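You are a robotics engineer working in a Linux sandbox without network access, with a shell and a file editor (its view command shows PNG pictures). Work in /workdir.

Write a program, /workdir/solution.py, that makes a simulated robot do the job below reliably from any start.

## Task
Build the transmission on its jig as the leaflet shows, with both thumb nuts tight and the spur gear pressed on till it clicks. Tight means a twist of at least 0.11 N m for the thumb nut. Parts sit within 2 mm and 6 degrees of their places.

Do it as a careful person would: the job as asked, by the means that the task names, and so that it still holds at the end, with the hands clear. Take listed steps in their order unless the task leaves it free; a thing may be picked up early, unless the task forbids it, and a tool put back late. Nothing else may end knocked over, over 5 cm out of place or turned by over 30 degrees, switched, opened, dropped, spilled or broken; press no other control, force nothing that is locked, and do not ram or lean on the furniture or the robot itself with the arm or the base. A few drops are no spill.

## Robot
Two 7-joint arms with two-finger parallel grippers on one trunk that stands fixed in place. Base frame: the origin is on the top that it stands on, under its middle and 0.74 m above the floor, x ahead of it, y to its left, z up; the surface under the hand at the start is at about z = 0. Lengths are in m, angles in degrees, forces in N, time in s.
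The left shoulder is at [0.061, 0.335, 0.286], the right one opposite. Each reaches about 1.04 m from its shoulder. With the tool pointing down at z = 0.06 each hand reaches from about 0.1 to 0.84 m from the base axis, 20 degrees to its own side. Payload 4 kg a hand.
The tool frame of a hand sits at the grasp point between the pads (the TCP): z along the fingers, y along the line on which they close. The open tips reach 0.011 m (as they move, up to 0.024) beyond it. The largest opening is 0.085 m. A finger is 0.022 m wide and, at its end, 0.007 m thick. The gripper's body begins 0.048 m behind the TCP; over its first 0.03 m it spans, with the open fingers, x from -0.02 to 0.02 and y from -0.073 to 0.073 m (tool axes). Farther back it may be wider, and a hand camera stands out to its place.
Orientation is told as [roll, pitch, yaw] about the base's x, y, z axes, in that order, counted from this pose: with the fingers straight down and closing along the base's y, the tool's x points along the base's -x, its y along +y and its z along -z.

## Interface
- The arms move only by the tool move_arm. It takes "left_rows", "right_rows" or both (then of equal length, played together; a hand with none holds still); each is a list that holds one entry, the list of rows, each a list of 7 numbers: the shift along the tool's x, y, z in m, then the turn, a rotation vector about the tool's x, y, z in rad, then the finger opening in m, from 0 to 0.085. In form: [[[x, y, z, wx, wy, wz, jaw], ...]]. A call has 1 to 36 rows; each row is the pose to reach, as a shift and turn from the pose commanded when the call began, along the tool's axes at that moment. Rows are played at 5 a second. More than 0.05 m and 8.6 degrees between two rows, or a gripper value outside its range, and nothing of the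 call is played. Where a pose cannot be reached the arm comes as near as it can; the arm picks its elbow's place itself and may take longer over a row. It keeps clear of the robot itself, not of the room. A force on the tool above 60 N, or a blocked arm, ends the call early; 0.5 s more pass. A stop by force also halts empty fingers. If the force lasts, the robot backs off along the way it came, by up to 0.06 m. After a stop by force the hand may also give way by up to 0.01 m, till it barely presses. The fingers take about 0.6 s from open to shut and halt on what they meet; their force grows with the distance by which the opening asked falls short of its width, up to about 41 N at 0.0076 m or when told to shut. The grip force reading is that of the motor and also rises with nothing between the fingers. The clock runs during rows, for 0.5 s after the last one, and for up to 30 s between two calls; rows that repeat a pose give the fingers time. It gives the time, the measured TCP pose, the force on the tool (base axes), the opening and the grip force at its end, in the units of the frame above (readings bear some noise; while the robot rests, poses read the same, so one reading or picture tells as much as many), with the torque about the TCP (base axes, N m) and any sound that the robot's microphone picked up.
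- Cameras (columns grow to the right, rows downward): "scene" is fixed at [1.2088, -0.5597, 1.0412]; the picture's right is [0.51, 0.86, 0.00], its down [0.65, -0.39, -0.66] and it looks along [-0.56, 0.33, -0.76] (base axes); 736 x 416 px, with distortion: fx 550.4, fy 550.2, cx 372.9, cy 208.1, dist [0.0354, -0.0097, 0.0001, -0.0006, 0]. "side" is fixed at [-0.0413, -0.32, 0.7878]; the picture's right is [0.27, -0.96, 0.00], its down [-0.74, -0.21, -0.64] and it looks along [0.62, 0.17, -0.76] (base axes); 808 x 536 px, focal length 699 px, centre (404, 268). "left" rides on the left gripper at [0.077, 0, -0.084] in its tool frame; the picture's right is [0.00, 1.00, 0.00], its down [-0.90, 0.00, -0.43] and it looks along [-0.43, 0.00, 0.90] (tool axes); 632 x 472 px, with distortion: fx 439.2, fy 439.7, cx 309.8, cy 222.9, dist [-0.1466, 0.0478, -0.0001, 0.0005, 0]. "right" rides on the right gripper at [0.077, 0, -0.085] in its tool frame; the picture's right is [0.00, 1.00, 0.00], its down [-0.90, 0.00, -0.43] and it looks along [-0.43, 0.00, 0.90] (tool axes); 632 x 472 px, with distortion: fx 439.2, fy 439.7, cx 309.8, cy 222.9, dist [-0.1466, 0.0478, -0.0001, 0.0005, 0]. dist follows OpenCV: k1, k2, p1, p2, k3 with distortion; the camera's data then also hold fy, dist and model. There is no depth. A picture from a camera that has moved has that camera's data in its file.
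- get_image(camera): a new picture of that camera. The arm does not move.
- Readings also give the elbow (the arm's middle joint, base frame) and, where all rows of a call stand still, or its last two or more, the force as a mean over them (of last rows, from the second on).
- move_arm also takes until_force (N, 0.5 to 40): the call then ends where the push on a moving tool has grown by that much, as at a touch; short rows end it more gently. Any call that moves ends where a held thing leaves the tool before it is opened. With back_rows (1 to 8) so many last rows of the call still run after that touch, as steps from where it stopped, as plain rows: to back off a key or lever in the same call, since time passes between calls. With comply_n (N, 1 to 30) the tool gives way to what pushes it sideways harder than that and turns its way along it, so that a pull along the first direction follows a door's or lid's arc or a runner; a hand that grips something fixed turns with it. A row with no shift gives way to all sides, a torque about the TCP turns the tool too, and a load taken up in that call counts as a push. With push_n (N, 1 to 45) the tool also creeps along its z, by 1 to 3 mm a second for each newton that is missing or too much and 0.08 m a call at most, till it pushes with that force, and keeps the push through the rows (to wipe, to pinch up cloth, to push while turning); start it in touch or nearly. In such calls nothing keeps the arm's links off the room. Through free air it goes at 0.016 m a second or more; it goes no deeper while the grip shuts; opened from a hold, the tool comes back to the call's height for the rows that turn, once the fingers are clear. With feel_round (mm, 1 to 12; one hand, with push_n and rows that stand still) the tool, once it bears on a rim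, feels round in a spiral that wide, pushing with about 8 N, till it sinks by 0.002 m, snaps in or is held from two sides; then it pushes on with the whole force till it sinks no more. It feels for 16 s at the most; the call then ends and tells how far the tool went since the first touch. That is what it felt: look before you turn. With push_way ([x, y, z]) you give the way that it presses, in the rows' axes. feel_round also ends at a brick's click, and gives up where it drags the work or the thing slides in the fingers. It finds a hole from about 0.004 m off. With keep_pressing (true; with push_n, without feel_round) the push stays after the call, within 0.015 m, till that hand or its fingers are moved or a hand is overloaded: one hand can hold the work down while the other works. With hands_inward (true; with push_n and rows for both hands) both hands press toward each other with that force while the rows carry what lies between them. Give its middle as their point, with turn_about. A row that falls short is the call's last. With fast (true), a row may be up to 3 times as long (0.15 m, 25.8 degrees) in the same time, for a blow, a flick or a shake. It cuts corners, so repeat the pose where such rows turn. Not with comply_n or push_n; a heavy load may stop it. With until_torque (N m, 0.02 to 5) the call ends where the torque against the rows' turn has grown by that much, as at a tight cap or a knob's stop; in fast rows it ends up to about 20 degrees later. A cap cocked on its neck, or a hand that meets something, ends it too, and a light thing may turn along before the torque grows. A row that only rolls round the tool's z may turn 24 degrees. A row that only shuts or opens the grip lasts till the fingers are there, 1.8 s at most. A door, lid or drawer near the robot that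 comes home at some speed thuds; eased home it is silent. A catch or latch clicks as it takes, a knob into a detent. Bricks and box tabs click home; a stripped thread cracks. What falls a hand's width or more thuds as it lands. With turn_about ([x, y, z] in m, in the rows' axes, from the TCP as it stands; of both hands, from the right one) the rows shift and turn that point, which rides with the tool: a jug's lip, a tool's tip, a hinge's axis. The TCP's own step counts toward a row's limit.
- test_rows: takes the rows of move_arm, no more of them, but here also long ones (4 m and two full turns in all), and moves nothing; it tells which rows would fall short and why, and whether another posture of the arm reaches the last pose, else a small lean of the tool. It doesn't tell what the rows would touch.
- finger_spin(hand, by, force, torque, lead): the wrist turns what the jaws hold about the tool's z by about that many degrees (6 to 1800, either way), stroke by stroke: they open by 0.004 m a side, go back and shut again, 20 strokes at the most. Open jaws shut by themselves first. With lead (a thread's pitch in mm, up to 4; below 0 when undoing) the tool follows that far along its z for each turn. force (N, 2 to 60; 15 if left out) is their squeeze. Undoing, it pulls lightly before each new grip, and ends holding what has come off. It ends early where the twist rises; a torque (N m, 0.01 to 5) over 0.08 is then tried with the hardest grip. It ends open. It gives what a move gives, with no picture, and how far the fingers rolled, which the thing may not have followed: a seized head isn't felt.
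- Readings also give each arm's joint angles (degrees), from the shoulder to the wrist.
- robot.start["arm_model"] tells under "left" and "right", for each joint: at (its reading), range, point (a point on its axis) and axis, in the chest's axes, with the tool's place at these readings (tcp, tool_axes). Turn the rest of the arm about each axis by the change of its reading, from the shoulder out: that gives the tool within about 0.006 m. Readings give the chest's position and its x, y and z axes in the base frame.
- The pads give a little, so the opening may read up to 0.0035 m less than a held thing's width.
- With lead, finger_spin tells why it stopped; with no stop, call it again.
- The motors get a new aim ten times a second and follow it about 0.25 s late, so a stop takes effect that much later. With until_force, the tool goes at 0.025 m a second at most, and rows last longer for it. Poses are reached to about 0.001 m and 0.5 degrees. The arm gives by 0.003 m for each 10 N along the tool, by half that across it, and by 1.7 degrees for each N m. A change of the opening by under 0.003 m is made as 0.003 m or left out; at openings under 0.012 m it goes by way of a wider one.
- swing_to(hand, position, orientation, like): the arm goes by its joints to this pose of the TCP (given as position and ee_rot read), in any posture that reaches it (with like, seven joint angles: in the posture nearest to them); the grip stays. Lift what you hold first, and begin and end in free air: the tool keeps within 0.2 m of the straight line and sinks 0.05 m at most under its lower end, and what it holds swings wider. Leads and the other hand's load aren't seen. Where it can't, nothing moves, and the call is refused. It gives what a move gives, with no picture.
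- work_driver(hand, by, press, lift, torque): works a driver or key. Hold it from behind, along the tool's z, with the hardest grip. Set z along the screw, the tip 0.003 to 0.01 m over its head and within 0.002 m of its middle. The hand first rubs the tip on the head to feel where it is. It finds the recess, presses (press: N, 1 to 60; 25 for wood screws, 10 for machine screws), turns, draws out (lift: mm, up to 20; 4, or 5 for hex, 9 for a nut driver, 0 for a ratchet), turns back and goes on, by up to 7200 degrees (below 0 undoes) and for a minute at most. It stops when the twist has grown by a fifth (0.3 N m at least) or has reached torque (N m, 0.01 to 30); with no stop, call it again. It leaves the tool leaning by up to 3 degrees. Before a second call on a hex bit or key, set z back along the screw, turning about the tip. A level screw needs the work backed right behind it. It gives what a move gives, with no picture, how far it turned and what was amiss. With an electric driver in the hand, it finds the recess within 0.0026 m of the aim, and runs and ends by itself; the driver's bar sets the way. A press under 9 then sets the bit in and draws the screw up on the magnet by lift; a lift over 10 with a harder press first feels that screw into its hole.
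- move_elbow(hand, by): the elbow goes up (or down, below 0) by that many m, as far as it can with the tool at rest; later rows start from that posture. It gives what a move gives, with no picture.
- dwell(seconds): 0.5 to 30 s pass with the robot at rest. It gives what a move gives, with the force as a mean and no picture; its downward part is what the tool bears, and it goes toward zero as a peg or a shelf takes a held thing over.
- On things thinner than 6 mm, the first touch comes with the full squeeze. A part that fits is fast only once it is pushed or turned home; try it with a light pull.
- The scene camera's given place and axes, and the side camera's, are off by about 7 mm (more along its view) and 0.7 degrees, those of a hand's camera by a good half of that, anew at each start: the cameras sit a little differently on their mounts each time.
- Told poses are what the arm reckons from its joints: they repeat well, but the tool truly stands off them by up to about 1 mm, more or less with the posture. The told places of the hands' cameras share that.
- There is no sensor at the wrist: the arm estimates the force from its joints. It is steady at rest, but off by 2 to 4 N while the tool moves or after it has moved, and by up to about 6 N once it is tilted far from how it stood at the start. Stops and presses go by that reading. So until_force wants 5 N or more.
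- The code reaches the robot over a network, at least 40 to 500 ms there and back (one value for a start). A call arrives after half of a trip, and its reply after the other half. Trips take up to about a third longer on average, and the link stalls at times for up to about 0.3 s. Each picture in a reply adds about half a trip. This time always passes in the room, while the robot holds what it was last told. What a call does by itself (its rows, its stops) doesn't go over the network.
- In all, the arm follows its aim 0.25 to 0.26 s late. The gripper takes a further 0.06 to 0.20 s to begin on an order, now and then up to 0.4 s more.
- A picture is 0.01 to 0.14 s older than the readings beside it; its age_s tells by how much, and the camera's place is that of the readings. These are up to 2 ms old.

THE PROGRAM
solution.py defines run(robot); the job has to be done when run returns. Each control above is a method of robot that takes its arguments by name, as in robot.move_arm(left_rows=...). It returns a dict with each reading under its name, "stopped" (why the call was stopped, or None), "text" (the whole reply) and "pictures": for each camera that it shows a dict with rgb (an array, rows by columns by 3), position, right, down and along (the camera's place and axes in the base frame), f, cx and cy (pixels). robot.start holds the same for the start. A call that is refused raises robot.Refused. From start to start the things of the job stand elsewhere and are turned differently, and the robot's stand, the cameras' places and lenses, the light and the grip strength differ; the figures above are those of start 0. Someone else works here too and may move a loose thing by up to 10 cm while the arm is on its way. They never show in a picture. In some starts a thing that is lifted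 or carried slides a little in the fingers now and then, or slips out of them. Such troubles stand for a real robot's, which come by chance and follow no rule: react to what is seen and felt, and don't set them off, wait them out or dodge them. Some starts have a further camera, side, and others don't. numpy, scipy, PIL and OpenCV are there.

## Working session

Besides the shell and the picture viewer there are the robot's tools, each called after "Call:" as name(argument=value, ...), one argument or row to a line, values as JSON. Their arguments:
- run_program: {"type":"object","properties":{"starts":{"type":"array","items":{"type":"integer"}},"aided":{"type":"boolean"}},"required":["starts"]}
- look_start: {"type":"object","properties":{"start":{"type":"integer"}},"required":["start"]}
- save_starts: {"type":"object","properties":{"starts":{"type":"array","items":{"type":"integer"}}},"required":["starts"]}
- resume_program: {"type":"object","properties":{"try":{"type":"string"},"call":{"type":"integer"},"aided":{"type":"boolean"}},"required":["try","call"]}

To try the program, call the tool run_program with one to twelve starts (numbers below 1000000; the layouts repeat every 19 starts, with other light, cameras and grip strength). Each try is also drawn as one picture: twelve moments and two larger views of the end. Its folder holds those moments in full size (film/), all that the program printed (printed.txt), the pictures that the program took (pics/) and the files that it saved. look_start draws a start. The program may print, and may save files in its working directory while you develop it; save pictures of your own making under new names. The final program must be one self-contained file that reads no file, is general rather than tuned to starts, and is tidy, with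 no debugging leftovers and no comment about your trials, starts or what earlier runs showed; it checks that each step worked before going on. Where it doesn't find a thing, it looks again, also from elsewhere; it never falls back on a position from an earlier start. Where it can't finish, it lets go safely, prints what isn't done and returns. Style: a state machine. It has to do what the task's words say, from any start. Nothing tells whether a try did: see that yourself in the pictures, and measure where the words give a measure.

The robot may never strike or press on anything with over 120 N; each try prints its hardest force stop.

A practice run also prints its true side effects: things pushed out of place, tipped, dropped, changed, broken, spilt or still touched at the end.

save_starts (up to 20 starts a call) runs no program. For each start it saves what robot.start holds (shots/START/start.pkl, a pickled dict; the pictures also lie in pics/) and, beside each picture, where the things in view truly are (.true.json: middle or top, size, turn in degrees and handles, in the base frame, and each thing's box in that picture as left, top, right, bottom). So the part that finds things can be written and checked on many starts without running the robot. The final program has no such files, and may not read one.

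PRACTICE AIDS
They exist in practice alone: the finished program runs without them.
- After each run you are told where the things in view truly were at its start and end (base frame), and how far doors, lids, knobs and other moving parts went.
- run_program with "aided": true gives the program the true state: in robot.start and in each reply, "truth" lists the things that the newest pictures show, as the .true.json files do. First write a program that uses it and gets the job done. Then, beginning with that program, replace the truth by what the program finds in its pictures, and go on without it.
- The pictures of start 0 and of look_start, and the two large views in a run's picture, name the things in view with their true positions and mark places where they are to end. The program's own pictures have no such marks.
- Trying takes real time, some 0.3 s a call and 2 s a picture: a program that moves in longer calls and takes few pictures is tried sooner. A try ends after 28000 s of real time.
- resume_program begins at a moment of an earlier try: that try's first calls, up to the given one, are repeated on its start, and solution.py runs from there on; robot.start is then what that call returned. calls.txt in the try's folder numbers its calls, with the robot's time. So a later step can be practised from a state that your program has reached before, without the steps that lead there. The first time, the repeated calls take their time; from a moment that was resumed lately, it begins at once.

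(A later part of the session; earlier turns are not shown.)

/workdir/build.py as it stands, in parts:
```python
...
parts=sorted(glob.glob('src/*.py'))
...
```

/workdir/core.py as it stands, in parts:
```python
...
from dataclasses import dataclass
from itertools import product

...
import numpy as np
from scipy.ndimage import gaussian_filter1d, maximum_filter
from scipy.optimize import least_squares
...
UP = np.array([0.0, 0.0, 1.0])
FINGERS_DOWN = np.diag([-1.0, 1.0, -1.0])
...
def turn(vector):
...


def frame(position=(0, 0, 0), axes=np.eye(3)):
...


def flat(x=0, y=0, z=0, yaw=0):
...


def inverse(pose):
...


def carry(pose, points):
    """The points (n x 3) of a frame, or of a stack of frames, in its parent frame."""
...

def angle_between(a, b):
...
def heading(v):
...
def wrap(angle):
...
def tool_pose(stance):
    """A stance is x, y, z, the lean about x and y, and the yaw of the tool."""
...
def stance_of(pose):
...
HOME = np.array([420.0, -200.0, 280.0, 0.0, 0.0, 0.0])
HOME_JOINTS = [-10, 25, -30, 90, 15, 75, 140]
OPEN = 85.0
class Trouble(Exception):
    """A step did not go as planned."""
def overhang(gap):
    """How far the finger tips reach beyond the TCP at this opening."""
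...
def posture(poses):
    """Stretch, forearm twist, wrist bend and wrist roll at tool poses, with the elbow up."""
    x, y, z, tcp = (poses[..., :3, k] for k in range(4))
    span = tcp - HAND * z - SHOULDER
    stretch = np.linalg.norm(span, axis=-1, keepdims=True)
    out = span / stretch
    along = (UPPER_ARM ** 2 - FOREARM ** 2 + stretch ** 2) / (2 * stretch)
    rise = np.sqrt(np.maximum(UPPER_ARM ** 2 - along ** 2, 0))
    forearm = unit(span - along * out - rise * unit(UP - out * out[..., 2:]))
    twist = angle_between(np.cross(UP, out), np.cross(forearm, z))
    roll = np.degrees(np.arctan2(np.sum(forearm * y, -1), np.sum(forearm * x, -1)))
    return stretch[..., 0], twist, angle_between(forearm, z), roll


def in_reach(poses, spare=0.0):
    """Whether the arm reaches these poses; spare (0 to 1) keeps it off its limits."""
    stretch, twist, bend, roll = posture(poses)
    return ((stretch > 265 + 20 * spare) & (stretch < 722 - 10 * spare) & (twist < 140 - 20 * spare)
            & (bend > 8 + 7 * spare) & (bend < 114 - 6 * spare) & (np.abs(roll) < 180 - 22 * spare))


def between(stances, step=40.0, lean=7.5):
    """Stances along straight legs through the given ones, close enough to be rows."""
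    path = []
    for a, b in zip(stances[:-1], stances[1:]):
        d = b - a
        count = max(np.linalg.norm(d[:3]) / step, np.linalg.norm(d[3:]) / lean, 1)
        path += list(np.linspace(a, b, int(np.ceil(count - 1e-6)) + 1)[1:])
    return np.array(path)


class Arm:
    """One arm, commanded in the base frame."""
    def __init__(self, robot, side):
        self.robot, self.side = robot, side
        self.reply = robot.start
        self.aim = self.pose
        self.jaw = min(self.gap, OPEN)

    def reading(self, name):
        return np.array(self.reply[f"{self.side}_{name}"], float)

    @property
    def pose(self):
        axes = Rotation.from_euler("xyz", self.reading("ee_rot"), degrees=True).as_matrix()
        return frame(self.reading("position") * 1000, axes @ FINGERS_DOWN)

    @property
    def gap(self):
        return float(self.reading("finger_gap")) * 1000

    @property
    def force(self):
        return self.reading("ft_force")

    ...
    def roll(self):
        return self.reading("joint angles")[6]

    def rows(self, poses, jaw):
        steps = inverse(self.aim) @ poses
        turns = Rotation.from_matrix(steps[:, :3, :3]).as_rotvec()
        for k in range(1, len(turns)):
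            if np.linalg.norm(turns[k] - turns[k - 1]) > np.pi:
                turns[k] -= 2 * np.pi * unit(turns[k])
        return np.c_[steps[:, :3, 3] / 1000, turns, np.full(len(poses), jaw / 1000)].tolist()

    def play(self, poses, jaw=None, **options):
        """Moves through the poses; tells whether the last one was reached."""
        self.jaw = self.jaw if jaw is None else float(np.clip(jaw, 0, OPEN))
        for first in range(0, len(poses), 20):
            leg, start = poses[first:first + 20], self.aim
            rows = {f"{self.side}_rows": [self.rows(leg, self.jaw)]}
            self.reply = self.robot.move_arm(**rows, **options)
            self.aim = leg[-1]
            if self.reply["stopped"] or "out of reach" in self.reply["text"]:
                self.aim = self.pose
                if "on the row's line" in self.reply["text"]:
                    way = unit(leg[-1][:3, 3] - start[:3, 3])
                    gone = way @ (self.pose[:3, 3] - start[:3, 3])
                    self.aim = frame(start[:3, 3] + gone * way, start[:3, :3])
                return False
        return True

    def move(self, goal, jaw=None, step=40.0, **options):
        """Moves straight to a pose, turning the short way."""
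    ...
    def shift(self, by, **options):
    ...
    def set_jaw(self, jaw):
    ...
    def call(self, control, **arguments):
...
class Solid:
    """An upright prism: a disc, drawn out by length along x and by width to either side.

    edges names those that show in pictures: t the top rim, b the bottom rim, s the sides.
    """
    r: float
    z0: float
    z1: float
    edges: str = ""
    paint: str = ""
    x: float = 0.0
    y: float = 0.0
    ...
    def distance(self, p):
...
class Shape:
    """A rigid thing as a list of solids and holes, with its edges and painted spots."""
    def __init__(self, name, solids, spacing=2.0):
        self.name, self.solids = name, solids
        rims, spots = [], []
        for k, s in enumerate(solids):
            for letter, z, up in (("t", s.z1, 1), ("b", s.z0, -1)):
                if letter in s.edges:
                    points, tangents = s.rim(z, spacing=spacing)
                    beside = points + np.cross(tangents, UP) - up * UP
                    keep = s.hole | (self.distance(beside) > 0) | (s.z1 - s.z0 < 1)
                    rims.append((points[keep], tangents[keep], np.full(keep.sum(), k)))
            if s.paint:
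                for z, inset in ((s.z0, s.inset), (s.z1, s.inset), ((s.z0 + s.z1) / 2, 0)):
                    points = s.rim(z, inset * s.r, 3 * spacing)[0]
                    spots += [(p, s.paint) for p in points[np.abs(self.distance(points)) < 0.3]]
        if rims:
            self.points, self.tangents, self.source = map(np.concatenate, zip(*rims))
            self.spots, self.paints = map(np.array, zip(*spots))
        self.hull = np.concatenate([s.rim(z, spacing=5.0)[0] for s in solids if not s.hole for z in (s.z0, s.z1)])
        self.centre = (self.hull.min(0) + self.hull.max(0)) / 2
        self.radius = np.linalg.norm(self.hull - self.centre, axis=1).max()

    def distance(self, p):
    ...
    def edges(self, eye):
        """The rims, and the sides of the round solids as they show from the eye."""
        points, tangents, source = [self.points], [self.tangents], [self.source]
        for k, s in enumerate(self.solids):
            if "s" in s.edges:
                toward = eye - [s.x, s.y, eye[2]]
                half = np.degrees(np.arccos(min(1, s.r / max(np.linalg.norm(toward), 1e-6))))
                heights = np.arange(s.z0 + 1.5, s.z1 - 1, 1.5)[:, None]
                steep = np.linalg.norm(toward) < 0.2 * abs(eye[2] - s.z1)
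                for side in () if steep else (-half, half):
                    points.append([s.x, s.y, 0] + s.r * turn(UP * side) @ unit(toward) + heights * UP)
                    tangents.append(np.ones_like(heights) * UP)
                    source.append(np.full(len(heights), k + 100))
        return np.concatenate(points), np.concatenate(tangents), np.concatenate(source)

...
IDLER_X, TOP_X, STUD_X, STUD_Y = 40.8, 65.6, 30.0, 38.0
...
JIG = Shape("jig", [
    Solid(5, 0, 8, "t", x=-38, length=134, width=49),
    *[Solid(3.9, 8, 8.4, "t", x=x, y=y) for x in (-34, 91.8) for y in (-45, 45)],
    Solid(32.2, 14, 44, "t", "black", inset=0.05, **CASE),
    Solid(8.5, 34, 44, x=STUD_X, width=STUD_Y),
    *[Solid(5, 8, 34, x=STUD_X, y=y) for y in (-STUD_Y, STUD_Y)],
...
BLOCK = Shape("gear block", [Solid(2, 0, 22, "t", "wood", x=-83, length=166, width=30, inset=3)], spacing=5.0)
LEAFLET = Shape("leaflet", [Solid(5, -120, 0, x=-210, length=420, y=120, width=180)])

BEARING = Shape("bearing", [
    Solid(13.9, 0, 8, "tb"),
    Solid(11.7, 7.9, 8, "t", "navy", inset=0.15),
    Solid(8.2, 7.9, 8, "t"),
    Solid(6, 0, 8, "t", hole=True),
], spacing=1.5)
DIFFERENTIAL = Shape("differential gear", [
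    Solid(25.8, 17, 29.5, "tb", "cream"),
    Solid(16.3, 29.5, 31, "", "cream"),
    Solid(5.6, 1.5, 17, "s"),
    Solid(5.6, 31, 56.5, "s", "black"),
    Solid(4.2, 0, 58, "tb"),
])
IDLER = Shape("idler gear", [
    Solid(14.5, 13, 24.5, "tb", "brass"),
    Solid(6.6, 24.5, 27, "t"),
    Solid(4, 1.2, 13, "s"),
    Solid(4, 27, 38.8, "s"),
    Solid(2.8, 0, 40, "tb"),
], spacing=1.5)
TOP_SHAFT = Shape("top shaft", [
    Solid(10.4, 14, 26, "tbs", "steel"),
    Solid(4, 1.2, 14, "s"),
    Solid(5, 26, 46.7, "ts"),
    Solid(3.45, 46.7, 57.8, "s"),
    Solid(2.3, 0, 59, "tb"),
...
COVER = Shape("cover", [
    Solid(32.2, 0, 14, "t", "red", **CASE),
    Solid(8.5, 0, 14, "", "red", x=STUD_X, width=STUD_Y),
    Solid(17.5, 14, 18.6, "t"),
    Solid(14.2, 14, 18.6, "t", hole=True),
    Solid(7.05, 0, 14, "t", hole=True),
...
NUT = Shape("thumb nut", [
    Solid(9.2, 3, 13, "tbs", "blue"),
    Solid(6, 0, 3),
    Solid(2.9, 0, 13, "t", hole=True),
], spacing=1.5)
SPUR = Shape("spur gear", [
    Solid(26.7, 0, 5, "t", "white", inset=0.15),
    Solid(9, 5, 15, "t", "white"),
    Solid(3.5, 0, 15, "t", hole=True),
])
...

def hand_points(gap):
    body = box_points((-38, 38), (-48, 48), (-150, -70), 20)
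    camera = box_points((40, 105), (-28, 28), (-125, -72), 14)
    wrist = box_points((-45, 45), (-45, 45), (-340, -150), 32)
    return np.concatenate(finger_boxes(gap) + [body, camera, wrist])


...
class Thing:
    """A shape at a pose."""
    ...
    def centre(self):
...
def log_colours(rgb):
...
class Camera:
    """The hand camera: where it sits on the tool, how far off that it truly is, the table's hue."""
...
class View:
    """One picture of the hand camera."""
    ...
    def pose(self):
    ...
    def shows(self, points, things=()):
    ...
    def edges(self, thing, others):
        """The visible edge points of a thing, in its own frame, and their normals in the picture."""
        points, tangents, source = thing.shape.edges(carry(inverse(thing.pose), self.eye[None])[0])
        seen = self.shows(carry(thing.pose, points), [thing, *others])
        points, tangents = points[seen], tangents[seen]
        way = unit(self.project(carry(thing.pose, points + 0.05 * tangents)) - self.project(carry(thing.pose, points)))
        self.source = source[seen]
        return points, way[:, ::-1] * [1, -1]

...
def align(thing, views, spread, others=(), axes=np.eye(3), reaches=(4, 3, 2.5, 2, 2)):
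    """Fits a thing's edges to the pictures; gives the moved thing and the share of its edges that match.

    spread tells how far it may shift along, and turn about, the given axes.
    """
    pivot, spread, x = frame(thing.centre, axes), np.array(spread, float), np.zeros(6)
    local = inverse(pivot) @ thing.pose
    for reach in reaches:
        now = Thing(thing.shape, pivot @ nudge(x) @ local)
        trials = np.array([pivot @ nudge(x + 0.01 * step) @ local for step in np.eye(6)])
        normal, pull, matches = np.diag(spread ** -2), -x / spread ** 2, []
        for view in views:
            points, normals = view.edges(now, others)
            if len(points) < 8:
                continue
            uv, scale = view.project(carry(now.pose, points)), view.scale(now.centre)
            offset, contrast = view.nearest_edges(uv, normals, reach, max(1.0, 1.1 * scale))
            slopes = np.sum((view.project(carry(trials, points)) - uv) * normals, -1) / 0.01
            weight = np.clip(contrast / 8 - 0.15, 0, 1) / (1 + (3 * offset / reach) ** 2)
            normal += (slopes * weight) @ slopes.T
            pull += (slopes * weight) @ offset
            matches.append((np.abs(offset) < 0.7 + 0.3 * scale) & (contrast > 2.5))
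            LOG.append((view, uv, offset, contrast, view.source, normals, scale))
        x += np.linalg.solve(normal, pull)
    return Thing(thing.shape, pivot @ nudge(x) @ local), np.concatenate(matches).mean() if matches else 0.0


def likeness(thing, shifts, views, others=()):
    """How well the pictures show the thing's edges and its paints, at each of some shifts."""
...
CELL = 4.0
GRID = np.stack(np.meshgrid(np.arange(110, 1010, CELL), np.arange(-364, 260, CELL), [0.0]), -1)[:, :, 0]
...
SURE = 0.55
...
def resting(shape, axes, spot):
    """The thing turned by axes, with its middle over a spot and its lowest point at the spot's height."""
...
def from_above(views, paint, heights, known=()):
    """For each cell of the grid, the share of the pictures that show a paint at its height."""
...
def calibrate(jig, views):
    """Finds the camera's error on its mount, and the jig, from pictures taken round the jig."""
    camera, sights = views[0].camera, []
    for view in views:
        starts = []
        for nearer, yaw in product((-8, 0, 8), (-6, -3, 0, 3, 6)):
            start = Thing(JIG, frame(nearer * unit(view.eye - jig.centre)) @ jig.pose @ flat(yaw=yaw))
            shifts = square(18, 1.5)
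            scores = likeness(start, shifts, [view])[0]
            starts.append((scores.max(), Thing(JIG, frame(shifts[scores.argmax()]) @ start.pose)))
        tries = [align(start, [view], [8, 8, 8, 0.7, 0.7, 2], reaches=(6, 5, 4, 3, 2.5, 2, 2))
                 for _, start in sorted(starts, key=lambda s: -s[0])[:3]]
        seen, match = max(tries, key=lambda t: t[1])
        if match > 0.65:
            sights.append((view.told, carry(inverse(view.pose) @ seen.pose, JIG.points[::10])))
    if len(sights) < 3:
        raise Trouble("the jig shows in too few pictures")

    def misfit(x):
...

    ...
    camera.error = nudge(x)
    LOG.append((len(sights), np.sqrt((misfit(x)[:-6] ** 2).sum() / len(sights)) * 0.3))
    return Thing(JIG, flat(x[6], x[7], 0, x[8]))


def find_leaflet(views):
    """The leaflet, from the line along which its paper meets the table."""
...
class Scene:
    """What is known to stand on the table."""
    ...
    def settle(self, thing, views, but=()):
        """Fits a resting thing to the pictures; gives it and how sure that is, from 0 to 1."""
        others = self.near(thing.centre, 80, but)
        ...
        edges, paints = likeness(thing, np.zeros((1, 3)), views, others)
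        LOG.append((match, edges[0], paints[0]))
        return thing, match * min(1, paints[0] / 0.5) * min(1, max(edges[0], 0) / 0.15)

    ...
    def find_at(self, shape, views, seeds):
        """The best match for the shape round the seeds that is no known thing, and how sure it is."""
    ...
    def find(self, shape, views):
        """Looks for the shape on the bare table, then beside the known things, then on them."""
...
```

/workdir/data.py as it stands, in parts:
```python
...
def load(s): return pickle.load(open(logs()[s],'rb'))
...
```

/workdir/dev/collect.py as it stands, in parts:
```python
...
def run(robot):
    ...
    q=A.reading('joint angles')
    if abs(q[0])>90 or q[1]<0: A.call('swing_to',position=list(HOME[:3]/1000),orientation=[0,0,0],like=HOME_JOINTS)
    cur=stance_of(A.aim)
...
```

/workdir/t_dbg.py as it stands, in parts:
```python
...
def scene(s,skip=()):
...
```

```bash
cd /workdir && cat > src/f_plan.py <<'E'


# ---------------------------------------------------------------- planning

CAMERA_AHEAD = np.diag([1.0, -1.0, -1.0])
STAND_OFF = 60.0
LEANS = (0, -10, 10, -20, 20, -28, 28, -35, 35, -41, 41, -47, 47, -53, 53)
POST = Shape("post", [Solid(65, 0, 450)])
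ROBOT_POSTS = [Thing(POST, flat(x, y)) for x, y in ((0, 0), (60, -335), (60, 335))]


@dataclass
class Pinch:
    """Where the pads can pinch a shape; fits tells whether it can go into its seat from there."""
    width: float
    tip_heights: tuple
    spins: tuple = tuple(range(0, 360, 15))
    x: float = 0.0
    y: float = 0.0
    fits: bool = True


PINCHES = {
    BEARING: [Pinch(27.5, (3.2, 4.4))],
    DIFFERENTIAL: [Pinch(11.1, (36, 40, 45, 49))],
    IDLER: [Pinch(8.0, (29.3, 31.5, 34))],
    TOP_SHAFT: [Pinch(9.9, (31, 35, 39, 41.5))],
    COVER: [Pinch(64.9, (2.5, 5, 8), (0, -10, 10)),
            Pinch(64.9, (2.5, 5, 8), (180, 170, 190), fits=False),
            *[Pinch(17.0, (2.5, 5, 8), (90, 270), STUD_X, y, False) for y in (-37, 37)]],
    NUT: [Pinch(18.6, (4, 6, 8.5))],
    SPUR: [Pinch(17.7, (7, 9, 11))],
}


@dataclass
class Grasp:
    tool: np.ndarray
    width: float
    jaw: float
    fits: bool
    cost: float

    @property
    def stand_off(self):
        return self.tool @ frame((0, 0, -STAND_OFF))


def clearance(points, things, most=25.0):
    """How near the points come to the things."""
    points = points.reshape(-1, 3)
    for thing in things:
        near = points[np.sum((points - thing.centre) ** 2, -1) < (thing.shape.radius + most) ** 2]
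        most = min(most, thing.distance(near).min(initial=most))
    return most


def swept(points, way, step=5.0):
    """The points at steps along a straight way."""
    return points + np.linspace(0, 1, int(np.linalg.norm(way) / step) + 2)[:, None, None] * way


def turned_by(a, b):
    """The angle between the axes of poses."""
    return np.degrees(np.arccos(np.clip((np.sum(a[..., :3, :3] * b[..., :3, :3], (-1, -2)) - 1) / 2, -1, 1)))


def crowding(room):
    return 1.5 * max(0, 7 - room) ** 2


def grasp_options(part, tool):
    """The grasps of a part that are in reach, with what they cost before looking at what is in the way."""
    for pinch in PINCHES[part.shape]:
        spin, lean, tip, offset = np.array(list(product(pinch.spins, LEANS, pinch.tip_heights, (0, -7, 7)))).T
        zero = np.zeros_like(tip)
        axes = turn(np.c_[zero, zero, spin]) @ turn(np.c_[zero, lean, zero]) @ CAMERA_AHEAD
        tools = (part.pose @ frame(np.c_[zero + pinch.x, zero + pinch.y, tip], axes)
                 @ frame(np.c_[offset, zero, zero - overhang(pinch.width)]))
        backed = tools @ frame((0, 0, -STAND_OFF))
        fits = pinch.fits & (lean == 0)
        costs = (45 * ~fits + np.abs(lean) / 3 + 1.5 * (tip - tip.min()) + np.abs(offset)
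                 + 15 * ~(in_reach(tools, 1) & in_reach(backed, 1)) + 12 * np.abs(tools[:, 2, 1])
                 + 10 * (1 + tools[:, 2, 2]) + turned_by(tools, tool) / 25 + 4 * (part.shape is COVER) * (spin % 90 > 0))
        for k in np.flatnonzero(in_reach(tools) & in_reach(backed) & (tools[:, 2, 2] < -0.5)):
            for spare, extra in ((16, 0), (8, 5)):
                yield Grasp(tools[k], pinch.width, min(OPEN, pinch.width + spare), fits[k], costs[k] + extra)


def best_grasp(part, others, tool, barred):
    """The cheapest grasp at which the hand touches nothing else, or None."""
    best = None
    for grasp in sorted(grasp_options(part, tool), key=lambda g: g.cost):
        if best and best.cost <= grasp.cost:
            break
        shut = carry(grasp.tool, hand_points(grasp.width + 2.6))
        if shut[:, 2].min() < 1.2 or clearance(shut, [part]) < 1.1 or any(turned_by(grasp.tool, b) < 14 for b in barred):
            continue
        coming = swept(carry(grasp.tool, hand_points(grasp.jaw)), -STAND_OFF * grasp.tool[:3, 2], 8)
        room = min(clearance(shut, others, 7), clearance(coming, others, 7))
        grasp.cost += crowding(room)
        if room > 1 and coming[..., 2].min() > 1.2 and clearance(coming, [part], 2) > 1.1:
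            best = min(best or grasp, grasp, key=lambda g: g.cost)
    return best


def way_out(part, others):
    """The step aside that lets a part rise freely, and the room that it then has."""
    def room(step):
        return clearance(swept(carry(part.pose, part.shape.hull) + step + 4 * UP, 60 * UP, 3), others, 4)

    steps = [np.zeros(3)] + [size * turn(UP * yaw)[:, 0] for size in (4, 8) for yaw in range(0, 360, 30)]
    step = max(steps, key=lambda s: room(s) - 0.05 * np.linalg.norm(s))
    return step, room(step)


def routes(arm, goal, body, things):
    """Ways to a tool pose, as rows, along which the body (points in the tool frame) touches nothing."""
    start, end = stance_of(arm.aim), stance_of(goal)
    ends = carry(np.array([arm.aim, goal]), body)
    room = min(clearance(ends, things), ends[..., 2].min()) - 1.5
    end[5] = start[5] + wrap(end[5] - start[5])
    for height, by_home, extra_turn in product((0, 130, 220), (False, True), (0, -360, 360)):
        last = end + [0, 0, 0, 0, 0, extra_turn]
        high = [np.r_[s[:2], max(s[2], height), s[3:]] for s in (start, last)]
        middle = [np.r_[HOME[:5], (start[5] + last[5]) / 2]] if by_home else []
        stances = [start, high[0], *middle, high[1], last]
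        poses = tool_pose(between(stances, 12, 4))
        roll = np.unwrap(np.r_[arm.roll, posture(poses)[3]], period=360)
        if abs(roll[-1]) < 180 and in_reach(poses[3:], -0.5).all():
            points = carry(poses, body)
            if min(clearance(points, things), points[..., 2].min()) > room:
                yield tool_pose(between(stances))
E
cat > src/g_job.py <<'E'


# ---------------------------------------------------------------- the job

PARKED = (360, 290, 470, 0, 0, 25)
SWEEP = ((260, 270, 20), (350, 270, 0), (520, 270, 0), (660, 260, -5), (760, 240, -22))
SWEEP_LANES = (-80, -210, -10)
ROUND_THE_JIG = ((0, 30), (-100, 15), (-190, 30), (-280, 15))
NUT_TORQUE = 0.18
MOST_SETBACKS = 10


@dataclass
class Step:
    """One step of the leaflet.

    Heights are those of the part's underside: in its seat, where it can first touch the
    work, and below which it is caught and can be let go. The finger tips press it at
    press_height with the opening press_jaw.
    """
    name: str
    shape: Shape
    x: float
    y: float
    seat: float
    entry: float
    caught: float
    press_height: float = 0.0
    press_jaw: float = 0.0


STEPS = [
    Step("lower bearing", BEARING, 0, 0, 29.0, 34.0, 32.7, 8),
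    Step("differential gear", DIFFERENTIAL, 0, 0, 21.5, 37.0, 30.0, 58),
    Step("idler gear", IDLER, IDLER_X, 0, 26.0, 34.0, 29.5, 40),
    Step("top shaft", TOP_SHAFT, TOP_X, 0, 26.3, 34.0, 29.5, 59),
    Step("cover", COVER, 0, 0, 44.0, 85.3, 50.0, 18.6, 24),
    Step("first thumb nut", NUT, STUD_X, STUD_Y, 58.0, 69.0, 65.0),
    Step("second thumb nut", NUT, STUD_X, -STUD_Y, 58.0, 69.0, 65.0),
    Step("upper bearing", BEARING, 0, 0, 58.0, 79.5, 76.0, 8, 15),
    Step("spur gear", SPUR, TOP_X, 0, 72.5, 85.3, 80.0, 15),
]


class Job:
    """The state machine: each state does its work and returns the next one."""

    def __init__(self, robot):
        self.robot, self.arm = robot, Arm(robot, "right")
        self.camera = Camera(robot.start["pictures"]["right"], self.arm.pose)
        self.scene, self.jig, self.fitted = Scene(), None, []
        self.todo = list(STEPS)
        self.part = self.grasp = self.in_hand = self.spin = self.height = None
        self.barred = []
        self.setbacks = self.searches = self.offers = 0

    def run(self):
        state = self.prepare
        while state:
            try:
                state = state()
            except (Trouble, self.robot.Refused) as trouble:
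                self.setbacks += 1
                print(f"{self.step.name}: {trouble}")
                state = self.recover if self.setbacks <= MOST_SETBACKS else self.finish
        print("Not done: " + ", ".join(step.name for step in self.todo) if self.todo else "The transmission is built.")

    # -- helpers

    @property
    def step(self):
        return self.todo[0] if self.todo else STEPS[-1]

    def others(self, part):
        return [thing for thing in self.scene.things + ROBOT_POSTS if thing is not part]

    def look(self):
        return View(self.camera, self.robot.get_image(camera="right")["pictures"]["right"], self.arm.gap)

    def body(self, jaw):
        """Points on the hand and on what it holds, in the tool frame."""
        if self.in_hand is None:
            return hand_points(jaw)
        return np.r_[hand_points(self.grasp.width), carry(self.in_hand, self.part.shape.hull)]

    def go_home(self):
        self.arm.call("swing_to", position=list(HOME[:3] / 1000), orientation=[0, 0, 0], like=HOME_JOINTS)

    def travel(self, goal, jaw=None, then=()):
        """Goes to a pose from which the poses in then are in reach; False if there is no way."""
        body = self.body(self.arm.gap if jaw is None else max(jaw, self.arm.gap))
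        for rows in islice(routes(self.arm, goal, body, self.scene.things + ROBOT_POSTS), 4):
            if self.arm.can_play(rows, then):
                if not self.arm.play(rows, jaw):
                    raise Trouble("stopped on the way: " + self.arm.why)
                return True
        return False

    def lower(self, depth, force, step=5.0):
        """Goes straight down till the hand bears on something; tells whether it did."""
        self.arm.shift(-depth * UP, step=step, until_force=force)
        return bool(self.arm.reply["stopped"])

    def check_hold(self):
        if abs(self.arm.gap - self.grasp.width) > 2.0:
            self.in_hand = None
            raise Trouble(f"not in the fingers, which read {self.arm.gap:.1f} mm")

    def let_go(self, spare):
        self.arm.set_jaw(self.grasp.width + spare)
        self.in_hand = None

    def seat(self, height):
        """The part's pose over its seat."""
        return self.jig.pose @ flat(self.step.x, self.step.y, height, self.spin)

    def tool_over_seat(self, tip_height, gap):
        """The tool's pose on the seat's axis, with its finger tips at a height."""
        return self.seat(tip_height + overhang(gap)) @ frame(axes=CAMERA_AHEAD)

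    def refit_jig(self, view, hiding):
        seen, match = align(self.jig, [view], [1.5, 1.5, 0.4, 0.1, 0.1, 0.5], hiding, reaches=(6, 4, 3, 2.5, 2))
        LOG.append(("jig", (seen.pose - self.jig.pose)[:3, 3], heading(seen.pose[:3, 0]), match))
        if match > 0.5 and np.linalg.norm(seen.centre - self.jig.centre) < 3:
            self.jig.pose = flat(*seen.pose[:3, 3], heading(seen.pose[:3, 0]))

    def measure_hold(self, view):
        """Fits the held part to the picture; gives how far off it was and how well it matches."""
        guess = Thing(self.part.shape, view.tool @ self.in_hand)
        spread = [2, 2, 0.3, 1, 2, 3 if self.part.shape is COVER else 0.01]
        seen, match = align(guess, [view], spread, axes=view.tool[:3, :3], reaches=(8, 6, 4, 3, 2.5, 2, 2))
        hull = self.part.shape.hull
        off = np.linalg.norm(carry(seen.pose, hull) - carry(guess.pose, hull), axis=1).max()
        self.in_hand = inverse(view.tool) @ seen.pose
        LOG.append(("hold", self.in_hand[:3, 3], Rotation.from_matrix(self.in_hand[:3, :3] @ guess.pose[:3, :3].T @ view.tool[:3, :3]).as_rotvec(degrees=True), off, match))
        return off, match

    def sweep(self):
        """Pictures along the table, on another lane each time."""
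        lane, views = SWEEP_LANES[self.searches % len(SWEEP_LANES)], []
        self.searches += 1
        for x, z, lean in SWEEP:
            if self.travel(tool_pose([x, lane, z, 0, lean, 0]), OPEN):
                views.append(self.look())
        if not views:
            raise Trouble("the arm cannot go over the table")
        return views

    def circle(self):
        """Pictures of the jig from all sides."""
        views = []
        for yaw, slant in ROUND_THE_JIG:
            axes = turn(UP * yaw) @ turn([0, 25.5 - slant, 0]) @ FINGERS_DOWN
            eye = self.camera.on_tool @ [0, 0, 250, 1]
            if self.travel(frame(self.jig.centre - axes @ eye[:3], axes)):
                views.append(self.look())
        return views

    def take_stock(self, views):
        """Finds the leaflet, the gear block and the parts that are still to be fitted."""
        leaflet = find_leaflet(views)
        self.scene.things = [self.jig, *self.fitted] + [leaflet] * bool(leaflet)
        for shape in sorted([BLOCK] + [step.shape for step in self.todo], key=lambda s: (s is TOP_SHAFT, -s.radius)):
            thing, sure = self.scene.find(shape, views)
            LOG.append(("stock", shape.name, thing and thing.centre, thing and thing.tilt, sure))
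            if sure > 0.4:
                self.scene.things.append(thing)
        self.bare = from_above(views, "table", 0.0) > 0.5
        self.barred = []

    # -- states

    def prepare(self):
        """Parks the left arm and brings the right one into its working posture."""
        Arm(self.robot, "left").move(tool_pose(PARKED))
        joints = self.arm.reading("joint angles")
        if abs(joints[0]) > 90 or joints[1] < 0:
            self.go_home()
        return self.survey

    def survey(self):
        """Finds the jig, the camera's true place on the hand, and the parts."""
        views = self.sweep()
        hues = np.concatenate([log_colours(view.rgb)[:270:4, ::4, :2] for view in views[:4]])
        self.camera.table_hue = np.median(hues, (0, 1))
        jig, sure = Scene().find(JIG, views)
        if sure < 0.15:
            raise Trouble("the jig is not in sight")
        leaflet = find_leaflet(views)
        self.jig, self.scene.things = jig, [jig] + [leaflet] * bool(leaflet)
        try:
            round_it = self.circle()
            self.jig = calibrate(jig, [max(views, key=lambda v: v.shows(carry(jig.pose, JIG.points)).sum())] + round_it)
        except Trouble:
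            self.jig = None
            raise
        self.take_stock(views + round_it)
        return self.choose

    def search(self):
        """Looks the whole table over again."""
        self.take_stock(self.sweep() + self.circle())
        return self.choose

    def choose(self):
        """Chooses the part for this step and the way to grasp it."""
        options = []
        for part in self.scene.things:
            if part.shape is self.step.shape and part not in self.fitted:
                grasp = best_grasp(part, self.others(part), self.arm.aim, self.barred)
                if grasp:
                    options.append((grasp.cost + crowding(way_out(part, self.others(part))[1]), part, grasp))
        if not options:
            raise Trouble("no such part is in sight and in reach")
        _, self.part, self.grasp = min(options, key=lambda option: option[0])
        LOG.append(("grasp", stance_of(self.grasp.tool), self.grasp.jaw, self.grasp.fits, self.grasp.cost))
        if self.travel(self.grasp.stand_off, self.grasp.jaw, [self.grasp.tool]):
            return self.inspect
        self.barred.append(self.grasp.tool)
        return self.choose

    def inspect(self):
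        """Looks at the part and its neighbours from close by, and corrects the grasp."""
        view, part = self.look(), self.part
        seen, sure = self.scene.settle(part, [view], but=[part])
        LOG.append(("seen", seen.centre - part.centre, seen.tilt, sure))
        if sure < SURE:
            self.scene.things.remove(part)
            seen, sure = self.scene.find_at(part.shape, [view], [part.centre * [1, 1, 0]])
            LOG.append(("refound", seen and seen.centre - part.centre, sure))
            if sure < 0.45:
                raise Trouble("the part is not where it was")
            self.scene.things.append(part)
        part.pose = seen.pose
        for thing in self.scene.near(part.centre, 45, but=[part, self.jig, *self.fitted]):
            if thing.shape is not LEAFLET:
                seen, sure = self.scene.settle(thing, [view], but=[thing])
                if sure > 0.7 and np.linalg.norm(seen.centre - thing.centre) < 4:
                    thing.pose = seen.pose
        grasp = best_grasp(part, self.others(part), self.arm.aim, self.barred)
        if not grasp or turned_by(grasp.tool, self.arm.aim) > 8 or np.linalg.norm((grasp.stand_off - self.arm.aim)[:3, 3]) > 10:
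            self.setbacks += 0.25
            return self.choose if self.setbacks <= MOST_SETBACKS else self.finish
        self.grasp = grasp
        return self.pick

    def pick(self):
        """Grips the part and lifts it."""
        arm, grasp, part = self.arm, self.grasp, self.part
        arm.move(grasp.stand_off, grasp.jaw)
        if not arm.move(grasp.tool, step=10, until_force=7):
            self.barred.append(grasp.tool)
            raise Trouble("the fingers met something on the way down: " + arm.why)
        arm.set_jaw(0)
        self.check_hold()
        self.scene.things.remove(part)
        self.in_hand = inverse(arm.pose) @ part.pose
        self.measure_hold(self.look())
        aside = way_out(part, self.others(part))[0]
        rise = [2 * UP, 3 * UP + aside, 20 * UP + aside, 45 * UP + aside, 70 * UP + aside]
        arm.play(frame(rise) @ arm.aim)
        self.check_hold()
        self.offers = 0
        return self.bring if grasp.fits else self.set_down

    def set_down(self):
        """Stands the part upright on a free spot, to take it again with a better grasp."""
        shape, things = self.part.shape, self.scene.things + ROBOT_POSTS
        spots = GRID[::6, ::6][minimum_filter(self.bare, int(2 * shape.radius / CELL) + 6)[::6, ::6]]
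        spots = spots[(spots[:, 0] > 340) & (spots[:, 0] < 720) & (np.abs(spots[:, 1] + 130) < 170)]
        here = (self.arm.aim @ self.in_hand)
        room = np.min([thing.distance(spots[:, None] + np.outer([4, 20, 40], UP)).min(1) for thing in things], 0)
        costs = np.linalg.norm(spots - here[:3, 3], axis=1) / 30 + np.maximum(0, 50 + shape.radius - room)
        for spot, yaw in product(spots[np.argsort(costs)[:12]], sorted(range(-180, 180, 20), key=abs)):
            stood = resting(shape, turn(UP * (yaw + heading(here[:3, 0]))), spot)
            tool = stood.pose @ inverse(self.in_hand)
            over = frame(45 * UP) @ tool
            if (in_reach(np.array([tool, over]), 1).all()
                    and clearance(swept(carry(tool, self.body(0)), 45 * UP), things) > 12
                    and getattr(best_grasp(stood, things, tool, []), "fits", False)
                    and self.travel(over, then=[tool])):
                break
        else:
            raise Trouble("no free spot to set the part down")
        self.check_hold()
        self.arm.shift(-33 * UP)
        self.lower(17, 5, step=1.5)
        self.check_hold()
        LOG.append(("stood", (self.arm.pose @ self.in_hand)[:3, 3] - stood.pose[:3, 3]))
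        self.let_go(12)
        self.scene.things.append(stood)
        self.barred = []
        self.arm.move(self.arm.aim @ frame((0, 0, -STAND_OFF)), step=15)
        return self.choose

    def bring(self):
        """Carries the part over its seat."""
        step, things = self.step, self.scene.things + ROBOT_POSTS
        if step.shape is not COVER:
            self.in_hand = self.in_hand @ flat(yaw=heading(inverse(self.in_hand)[:3, 0]))
        fingers = np.r_[hand_points(self.grasp.width), hand_points(self.grasp.width + 6)]
        for self.spin in (0,) if step.shape is COVER else (0, 30, -30, 60, -60, 90, -90, 180):
            tool = self.seat(step.seat + 2) @ inverse(self.in_hand)
            over = self.seat(step.entry + 40) @ inverse(self.in_hand)
            if clearance(swept(carry(tool, fingers), 40 * UP), things) > 0.5 and self.travel(over, then=[tool]):
                self.check_hold()
                self.lower(28, 8)
                return self.offer
        raise Trouble("no way to the seat")

    def offer(self):
        """Measures the part against the jig and lowers it into its seat."""
        arm, step = self.arm, self.step
        self.check_hold()
        view = self.look()
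        self.measure_hold(view)
        self.refit_jig(view, [Thing(step.shape, view.tool @ self.in_hand), *self.fitted])
        arm.move(self.seat(step.entry + 6) @ inverse(self.in_hand))
        self.offers += 1
        while True:
            origin = (arm.pose @ self.in_hand)[:3, 3]
            self.height = origin[2] - self.jig.pose[2, 3]
            off = (self.seat(self.height)[:3, 3] - origin) * [1, 1, 0]
            LOG.append(("down", self.height, off[:2], arm.force))
            depth = min(4.0, self.height - step.seat + 2)
            if depth < 1 or not arm.shift(0.7 * np.clip(off, -1, 1) - depth * UP, step=2.2, until_force=6):
                break
        self.check_hold()
        self.height = (arm.pose @ self.in_hand)[2, 3] - self.jig.pose[2, 3]
        LOG.append(("height", self.height, arm.force))
        if self.height > step.caught:
            arm.move(self.seat(step.entry + 12) @ inverse(self.in_hand), step=8)
            if self.offers < 4:
                return self.offer
            raise Trouble("the part does not go into its seat")
        self.let_go(6 if step.shape is BEARING else 10)
        if step.shape is NUT:
            return self.screw
        arm.shift(45 * UP, step=12)
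        return self.press if step.shape in (BEARING, SPUR) or self.height > step.seat + 1.2 else self.check

    def press(self):
        """Presses the part home with the finger tips."""
        arm, step = self.arm, self.step
        arm.set_jaw(step.press_jaw)
        for force in (25, 40, 40):
            arm.move(self.tool_over_seat(self.height + step.press_height + 4, step.press_jaw), step=15)
            depth = self.height - step.seat + 26
            self.lower(depth, force, step=depth / 19.5)
            self.height = arm.pose[2, 3] - self.tool_over_seat(step.press_height, step.press_jaw)[2, 3]
            LOG.append(("pressed", force, self.height, arm.force, arm.heard))
            if "snap" in arm.heard if step.shape is SPUR else self.height < step.seat + 0.9:
                arm.shift(45 * UP, step=15)
                return self.check
        raise Trouble("the part does not go home")

    def screw(self):
        """Runs the nut down and tightens it."""
        arm = self.arm
        for _ in range(6):
            arm.move(self.tool_over_seat(self.height + 4.5, 18.6))
            arm.call("finger_spin", by=1200, force=15, torque=NUT_TORQUE, lead=0.8)
            self.height = arm.pose[2, 3] - self.tool_over_seat(4.5, 18.6)[2, 3]
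            LOG.append(("spun", self.height, arm.reply["text"].split("\n")[-3:]))
            if "rose to the torque" in arm.reply["text"]:
                arm.shift(45 * UP, step=15)
                arm.call("move_elbow", by=0.3)
                return self.check
            self.spin = heading((inverse(self.jig.pose) @ arm.pose)[:3, 0])
        raise Trouble("the nut does not come tight")

    def check(self):
        """Sees that the part sits in its place."""
        step = self.step
        self.spin = 0
        part = Thing(step.shape, self.seat(step.seat))
        self.scene.things.append(part)
        self.travel(self.tool_over_seat(part.centre[2] + 75, 45), 45)
        view = self.look()
        self.refit_jig(view, [part, *self.fitted])
        part.pose = self.seat(step.seat)
        seen, match = align(part, [view], [1, 1, 1, 2, 2, 0.01], [self.jig, *self.fitted])
        LOG.append(("check", seen.centre - part.centre, seen.tilt, match, likeness(seen, np.zeros((1, 3)), [view], [self.jig, *self.fitted])))
        if match < 0.4 or np.linalg.norm(seen.centre - part.centre) > 2.5 or seen.tilt > 5:
            raise Trouble("the part does not show in its place")
        self.fitted.append(part)
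        self.todo.pop(0)
        self.barred, self.arm.heard, self.setbacks = [], "", 0
        return self.choose if self.todo else self.finish

    def recover(self):
        """Gets the hand clear, and sets down what it holds or looks again."""
        arm = self.arm
        if self.in_hand is None and arm.gap < 40:
            arm.set_jaw(arm.gap + 5)
        arm.shift(max(0, 150 - arm.aim[2, 3]) * UP, step=15)
        arm.call("move_elbow", by=0.3)
        if self.in_hand is not None:
            return self.set_down
        return self.search if self.jig else self.survey

    def finish(self):
        """Leaves the hand clear of everything."""
        self.arm.shift(max(0, 200 - self.arm.aim[2, 3]) * UP)


def run(robot):
    Job(robot).run()
E
python3 - <<'E'
p='src/a_geometry.py';s=open(p).read()
s=s.replace('from itertools import product','from functools import lru_cache\nfrom itertools import islice, product').replace('gaussian_filter1d, maximum_filter','gaussian_filter1d, maximum_filter, minimum_filter')
open(p,'w').write(s)
p='src/b_arm.py';s=open(p).read()
s=s.replace("roll = np.degrees(np.arctan2(np.sum(forearm * y, -1), np.sum(forearm * x, -1)))","roll = wrap(np.degrees(np.arctan2(np.sum(forearm * y, -1), np.sum(forearm * x, -1))) - 10)")
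s=s.replace("(np.abs(roll) < 180 - 22 * spare)","(np.abs(roll) < 172 - 22 * spare)")
s=s.replace('''        count = max(np.linalg.norm(d[:3]) / step, np.linalg.norm(d[3:]) / lean, 1)
        path += list(np.linspace(a, b, int(np.ceil(count - 1e-6)) + 1)[1:])
    return np.array(path)''','''        count = max(np.linalg.norm(d[:3]) / step, np.linalg.norm(d[3:]) / lean)
        path += list(np.linspace(a, b, int(np.ceil(count - 1e-6)) + 1)[1:])
    return np.array(path or stances[-1:])''')
s=s.replace('''        self.jaw = min(self.gap, OPEN)
''','''        self.jaw = min(self.gap, OPEN)
        self.heard = ""
''')
s=s.replace('''    def rows(self''','''    @property
    def why(self):
        return self.reply["stopped"] or "out of reach"

    def rows(self''')
s=s.replace('''    def play(self''','''    def can_play(self, poses, then=()):
        """Whether the robot finds the poses, and then some more, in reach."""
        poses = np.array([*poses[np.linspace(0, len(poses) - 1, min(len(poses), 30)).astype(int)], *then])
        return "fall short" not in self.robot.test_rows(**{f"{self.side}_rows": [self.rows(poses, self.jaw)]})["text"]

    def play(self''')
s=s.replace('''            self.aim = leg[-1]
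''','''            self.aim = leg[-1]
            self.heard += self.reply.get("heard", "")
''')
open(p,'w').write(s)
p='src/c_shapes.py';s=open(p).read()
s=s.replace('def hand_points(gap):','@lru_cache(64)\ndef hand_points(gap):').replace('Solid(5, -120, 0, x=-210','Solid(5, -120, 3, x=-210')
open(p,'w').write(s)
p='src/d_vision.py';s=open(p).read()
s=s.replace('''            normal += (slopes * weight) @ slopes.T''','''            weight /= max(1, weight.sum() / 25)
            normal += (slopes * weight) @ slopes.T''')
s=s.replace('''            LOG.append((view, uv, offset, contrast, view.source, normals, scale))
''','').replace("        self.source = source[seen]\n","").replace("points, tangents, source = thing.shape.edges","points, tangents = thing.shape.edges")
open(p,'w').write(s)
p='src/c_shapes.py';s=open(p).read()
s=s.replace("        for k, s in enumerate(solids):","        for s in solids:").replace("rims.append((points[keep], tangents[keep], np.full(keep.sum(), k)))","rims.append((points[keep], tangents[keep]))").replace("self.points, self.tangents, self.source = map","self.points, self.tangents = map")
s=s.replace("points, tangents, source = [self.points], [self.tangents], [self.source]\n        for k, s in enumerate(self.solids):","points, tangents = [self.points], [self.tangents]\n        for s in self.solids:").replace("                    source.append(np.full(len(heights), k + 100))\n","").replace("np.concatenate(tangents), np.concatenate(source)","np.concatenate(tangents)")
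open(p,'w').write(s)
p='src/e_scene.py';s=open(p).read()
s=s.replace("        LOG.append((match, edges[0], paints[0]))\n","").replace("    LOG.append((len(sights),","    LOG.append(('calibrated', x, len(sights),")
open(p,'w').write(s)
E
cat > dev/rec.py <<'E'
import pickle as _pk, time as _tm
_job=None;_f=open('trace.txt','w');_n=[0]
def _fmt(v):
    if isinstance(v,np.ndarray): return np.array2string(v,precision=2,suppress_small=True,max_line_width=200)
    if isinstance(v,(float,np.floating)): return f'{v:.2f}'
    if isinstance(v,(tuple,list)): return '('+' '.join(_fmt(x) for x in v)+')'
    return str(v)
class _Log:
    def append(self,e): _f.write('    '+' '.join(_fmt(x) for x in e)+'\n');_f.flush()
LOG=_Log()
class _Robot:
    def __init__(s,r): s.r=r;s.start=r.start;s.Refused=r.Refused;s.calls=0;s.truth=r.start.get('truth')
    def __getattr__(s,k):
        f=getattr(s.r,k)
        def g(**a):
            s.calls+=1;r=f(**a)
            if r.get('truth'): s.truth=r['truth']
            L=[l for l in r.get('text','').split('\n') if l.startswith(('heard','stopped')) and 'as much as was asked' not in l or 'out of reach' in l or 'fall short' in l]
            if L: LOG.append(('!',s.calls,k,' | '.join(L)[:300]))
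            return r
        return g
def _wrap(name):
    f=getattr(Job,name)
    def g(self):
        _f.write(f"[{self.robot.calls} t{self.arm.reply['time_s']:.0f} c{_tm.process_time():.0f}] {self.step.name}: {name} q{_fmt(self.arm.reading('joint angles').round())}\n");_f.flush();self._state=name
        try: return f(self)
        except Exception as e:
            _f.write(f'    TROUBLE {type(e).__name__} {e}\n');_f.flush();raise
    setattr(Job,name,g)
for _k,_v in list(vars(Job).items()):
    if _k in 'prepare survey search choose inspect pick set_down bring offer press screw check recover finish'.split() or _k in globals().get('MORE_STATES',()): _wrap(_k)
def _look(self):
    p=self.robot.get_image(camera='right')['pictures']['right'];v=View(self.camera,p,self.arm.gap)
    d=dict(pic=p,gap=self.arm.gap,state=self._state,step=self.step.name,error=self.camera.error,on_tool=self.camera.on_tool,hue=self.camera.table_hue,in_hand=self.in_hand,
           things=[(t.shape.name,t.pose) for t in self.scene.things],fitted=[(t.shape.name,t.pose) for t in self.fitted],part=self.part and (self.part.shape.name,self.part.pose),truth=self.robot.truth,call=self.robot.calls)
    _pk.dump(d,open(f'v{_n[0]:03d}.pkl','wb'));LOG.append(('view',_n[0]));_n[0]+=1
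    return v
Job.look=_look
def run(robot):
    global _job
    cv2.setNumThreads(1)
    _job=Job(_Robot(robot));_job.run()
E
python3 build.py dev/rec.py
cat > t_plan.py <<'E'
from core import *
import pickle,time,sys
np.set_printoptions(suppress=True,precision=0,linewidth=170)
SH={s.name:s for s in (JIG,BLOCK,LEAFLET,BEARING,DIFFERENTIAL,IDLER,TOP_SHAFT,COVER,NUT,SPUR)}
for s in [int(a) for a in sys.argv[1:]] or range(19):
    th=[Thing(SH[n],p) for n,p in pickle.load(open(f'v/scene{s}.pkl','rb'))[0]]+ROBOT_POSTS;out=f'{s}:';t0=time.time()
    for st in STEPS:
        o=[]
        for p in [t for t in th if t.shape is st.shape]:
            oth=[t for t in th if t is not p];g=best_grasp(p,oth,tool_pose([520,-70,150,0,0,180]),[])
            w=way_out(p,oth)
            if g: o.append((g.cost+crowding(w[1]),p,g,w))
        if not o: out+=f' {st.name[:6]} NONE;';continue
        c,p,g,w=min(o,key=lambda o:o[0]);th.remove(p)
        if g.cost>12 or w[1]<4 or w[0].any(): out+=f" {st.name[:6]} {g.cost:.0f}{'' if g.fits else 'R'} tilt{angle_between(g.tool[:3,2],-UP):.0f}"+(f' out{w[0][:2]} {w[1]:.1f}' if w[0].any() or w[1]<4 else '')+';'
    print(out,f't{time.time()-t0:.1f}',flush=True)
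E
python3 t_plan.py
```

```text
1383 lines
0: differ 68R tilt3; idler  6 tilt0 out[3. 2.] 4.0; spur g 52R tilt10; t1.0
1: spur g 59R tilt20; t0.7
2: cover 54R tilt10; spur g 73R tilt41; t0.7
3: spur g 70R tilt35; t1.1
4: differ 56R tilt33; upper  49R tilt10; spur g 70R tilt35; t4.4
5: top sh 49R tilt10; cover 57R tilt20; spur g 70R tilt35; t0.7
6: differ 64R tilt7; top sh 49R tilt10; upper  15 tilt0; spur g 70R tilt35; t0.9
7: t0.7
8: idler  26 tilt49 out[0. 4.] 3.9; cover 22 tilt0; spur g 70R tilt35; t0.7
9: spur g 67R tilt28; t1.9
10: cover 78R tilt41; first  49R tilt10; second 56R tilt20; t0.7
11: differ 53R tilt20; second 56R tilt20; t0.7
12: top sh 0 tilt0 out[3. 2.] 4.0; second 56R tilt20; spur g 52R tilt10; t0.7
13: lower  0 tilt0 out[0. 0.] 3.9; cover 59R tilt20; spur g 52R tilt10; t1.0
14: top sh 19 tilt0 out[-2.  3.] 4.0; second 56R tilt20; spur g 52R tilt10; t2.7
15: idler  0 tilt0 out[4. 0.] 4.0; second 49R tilt10; spur g 59R tilt20; t1.5
16: spur g 73R tilt41; t0.8
17: idler  72R tilt24; cover 54R tilt10; second 56R tilt20; spur g 52R tilt10; t6.5
18: second 67R tilt35; spur g 15 tilt0; t0.6
```

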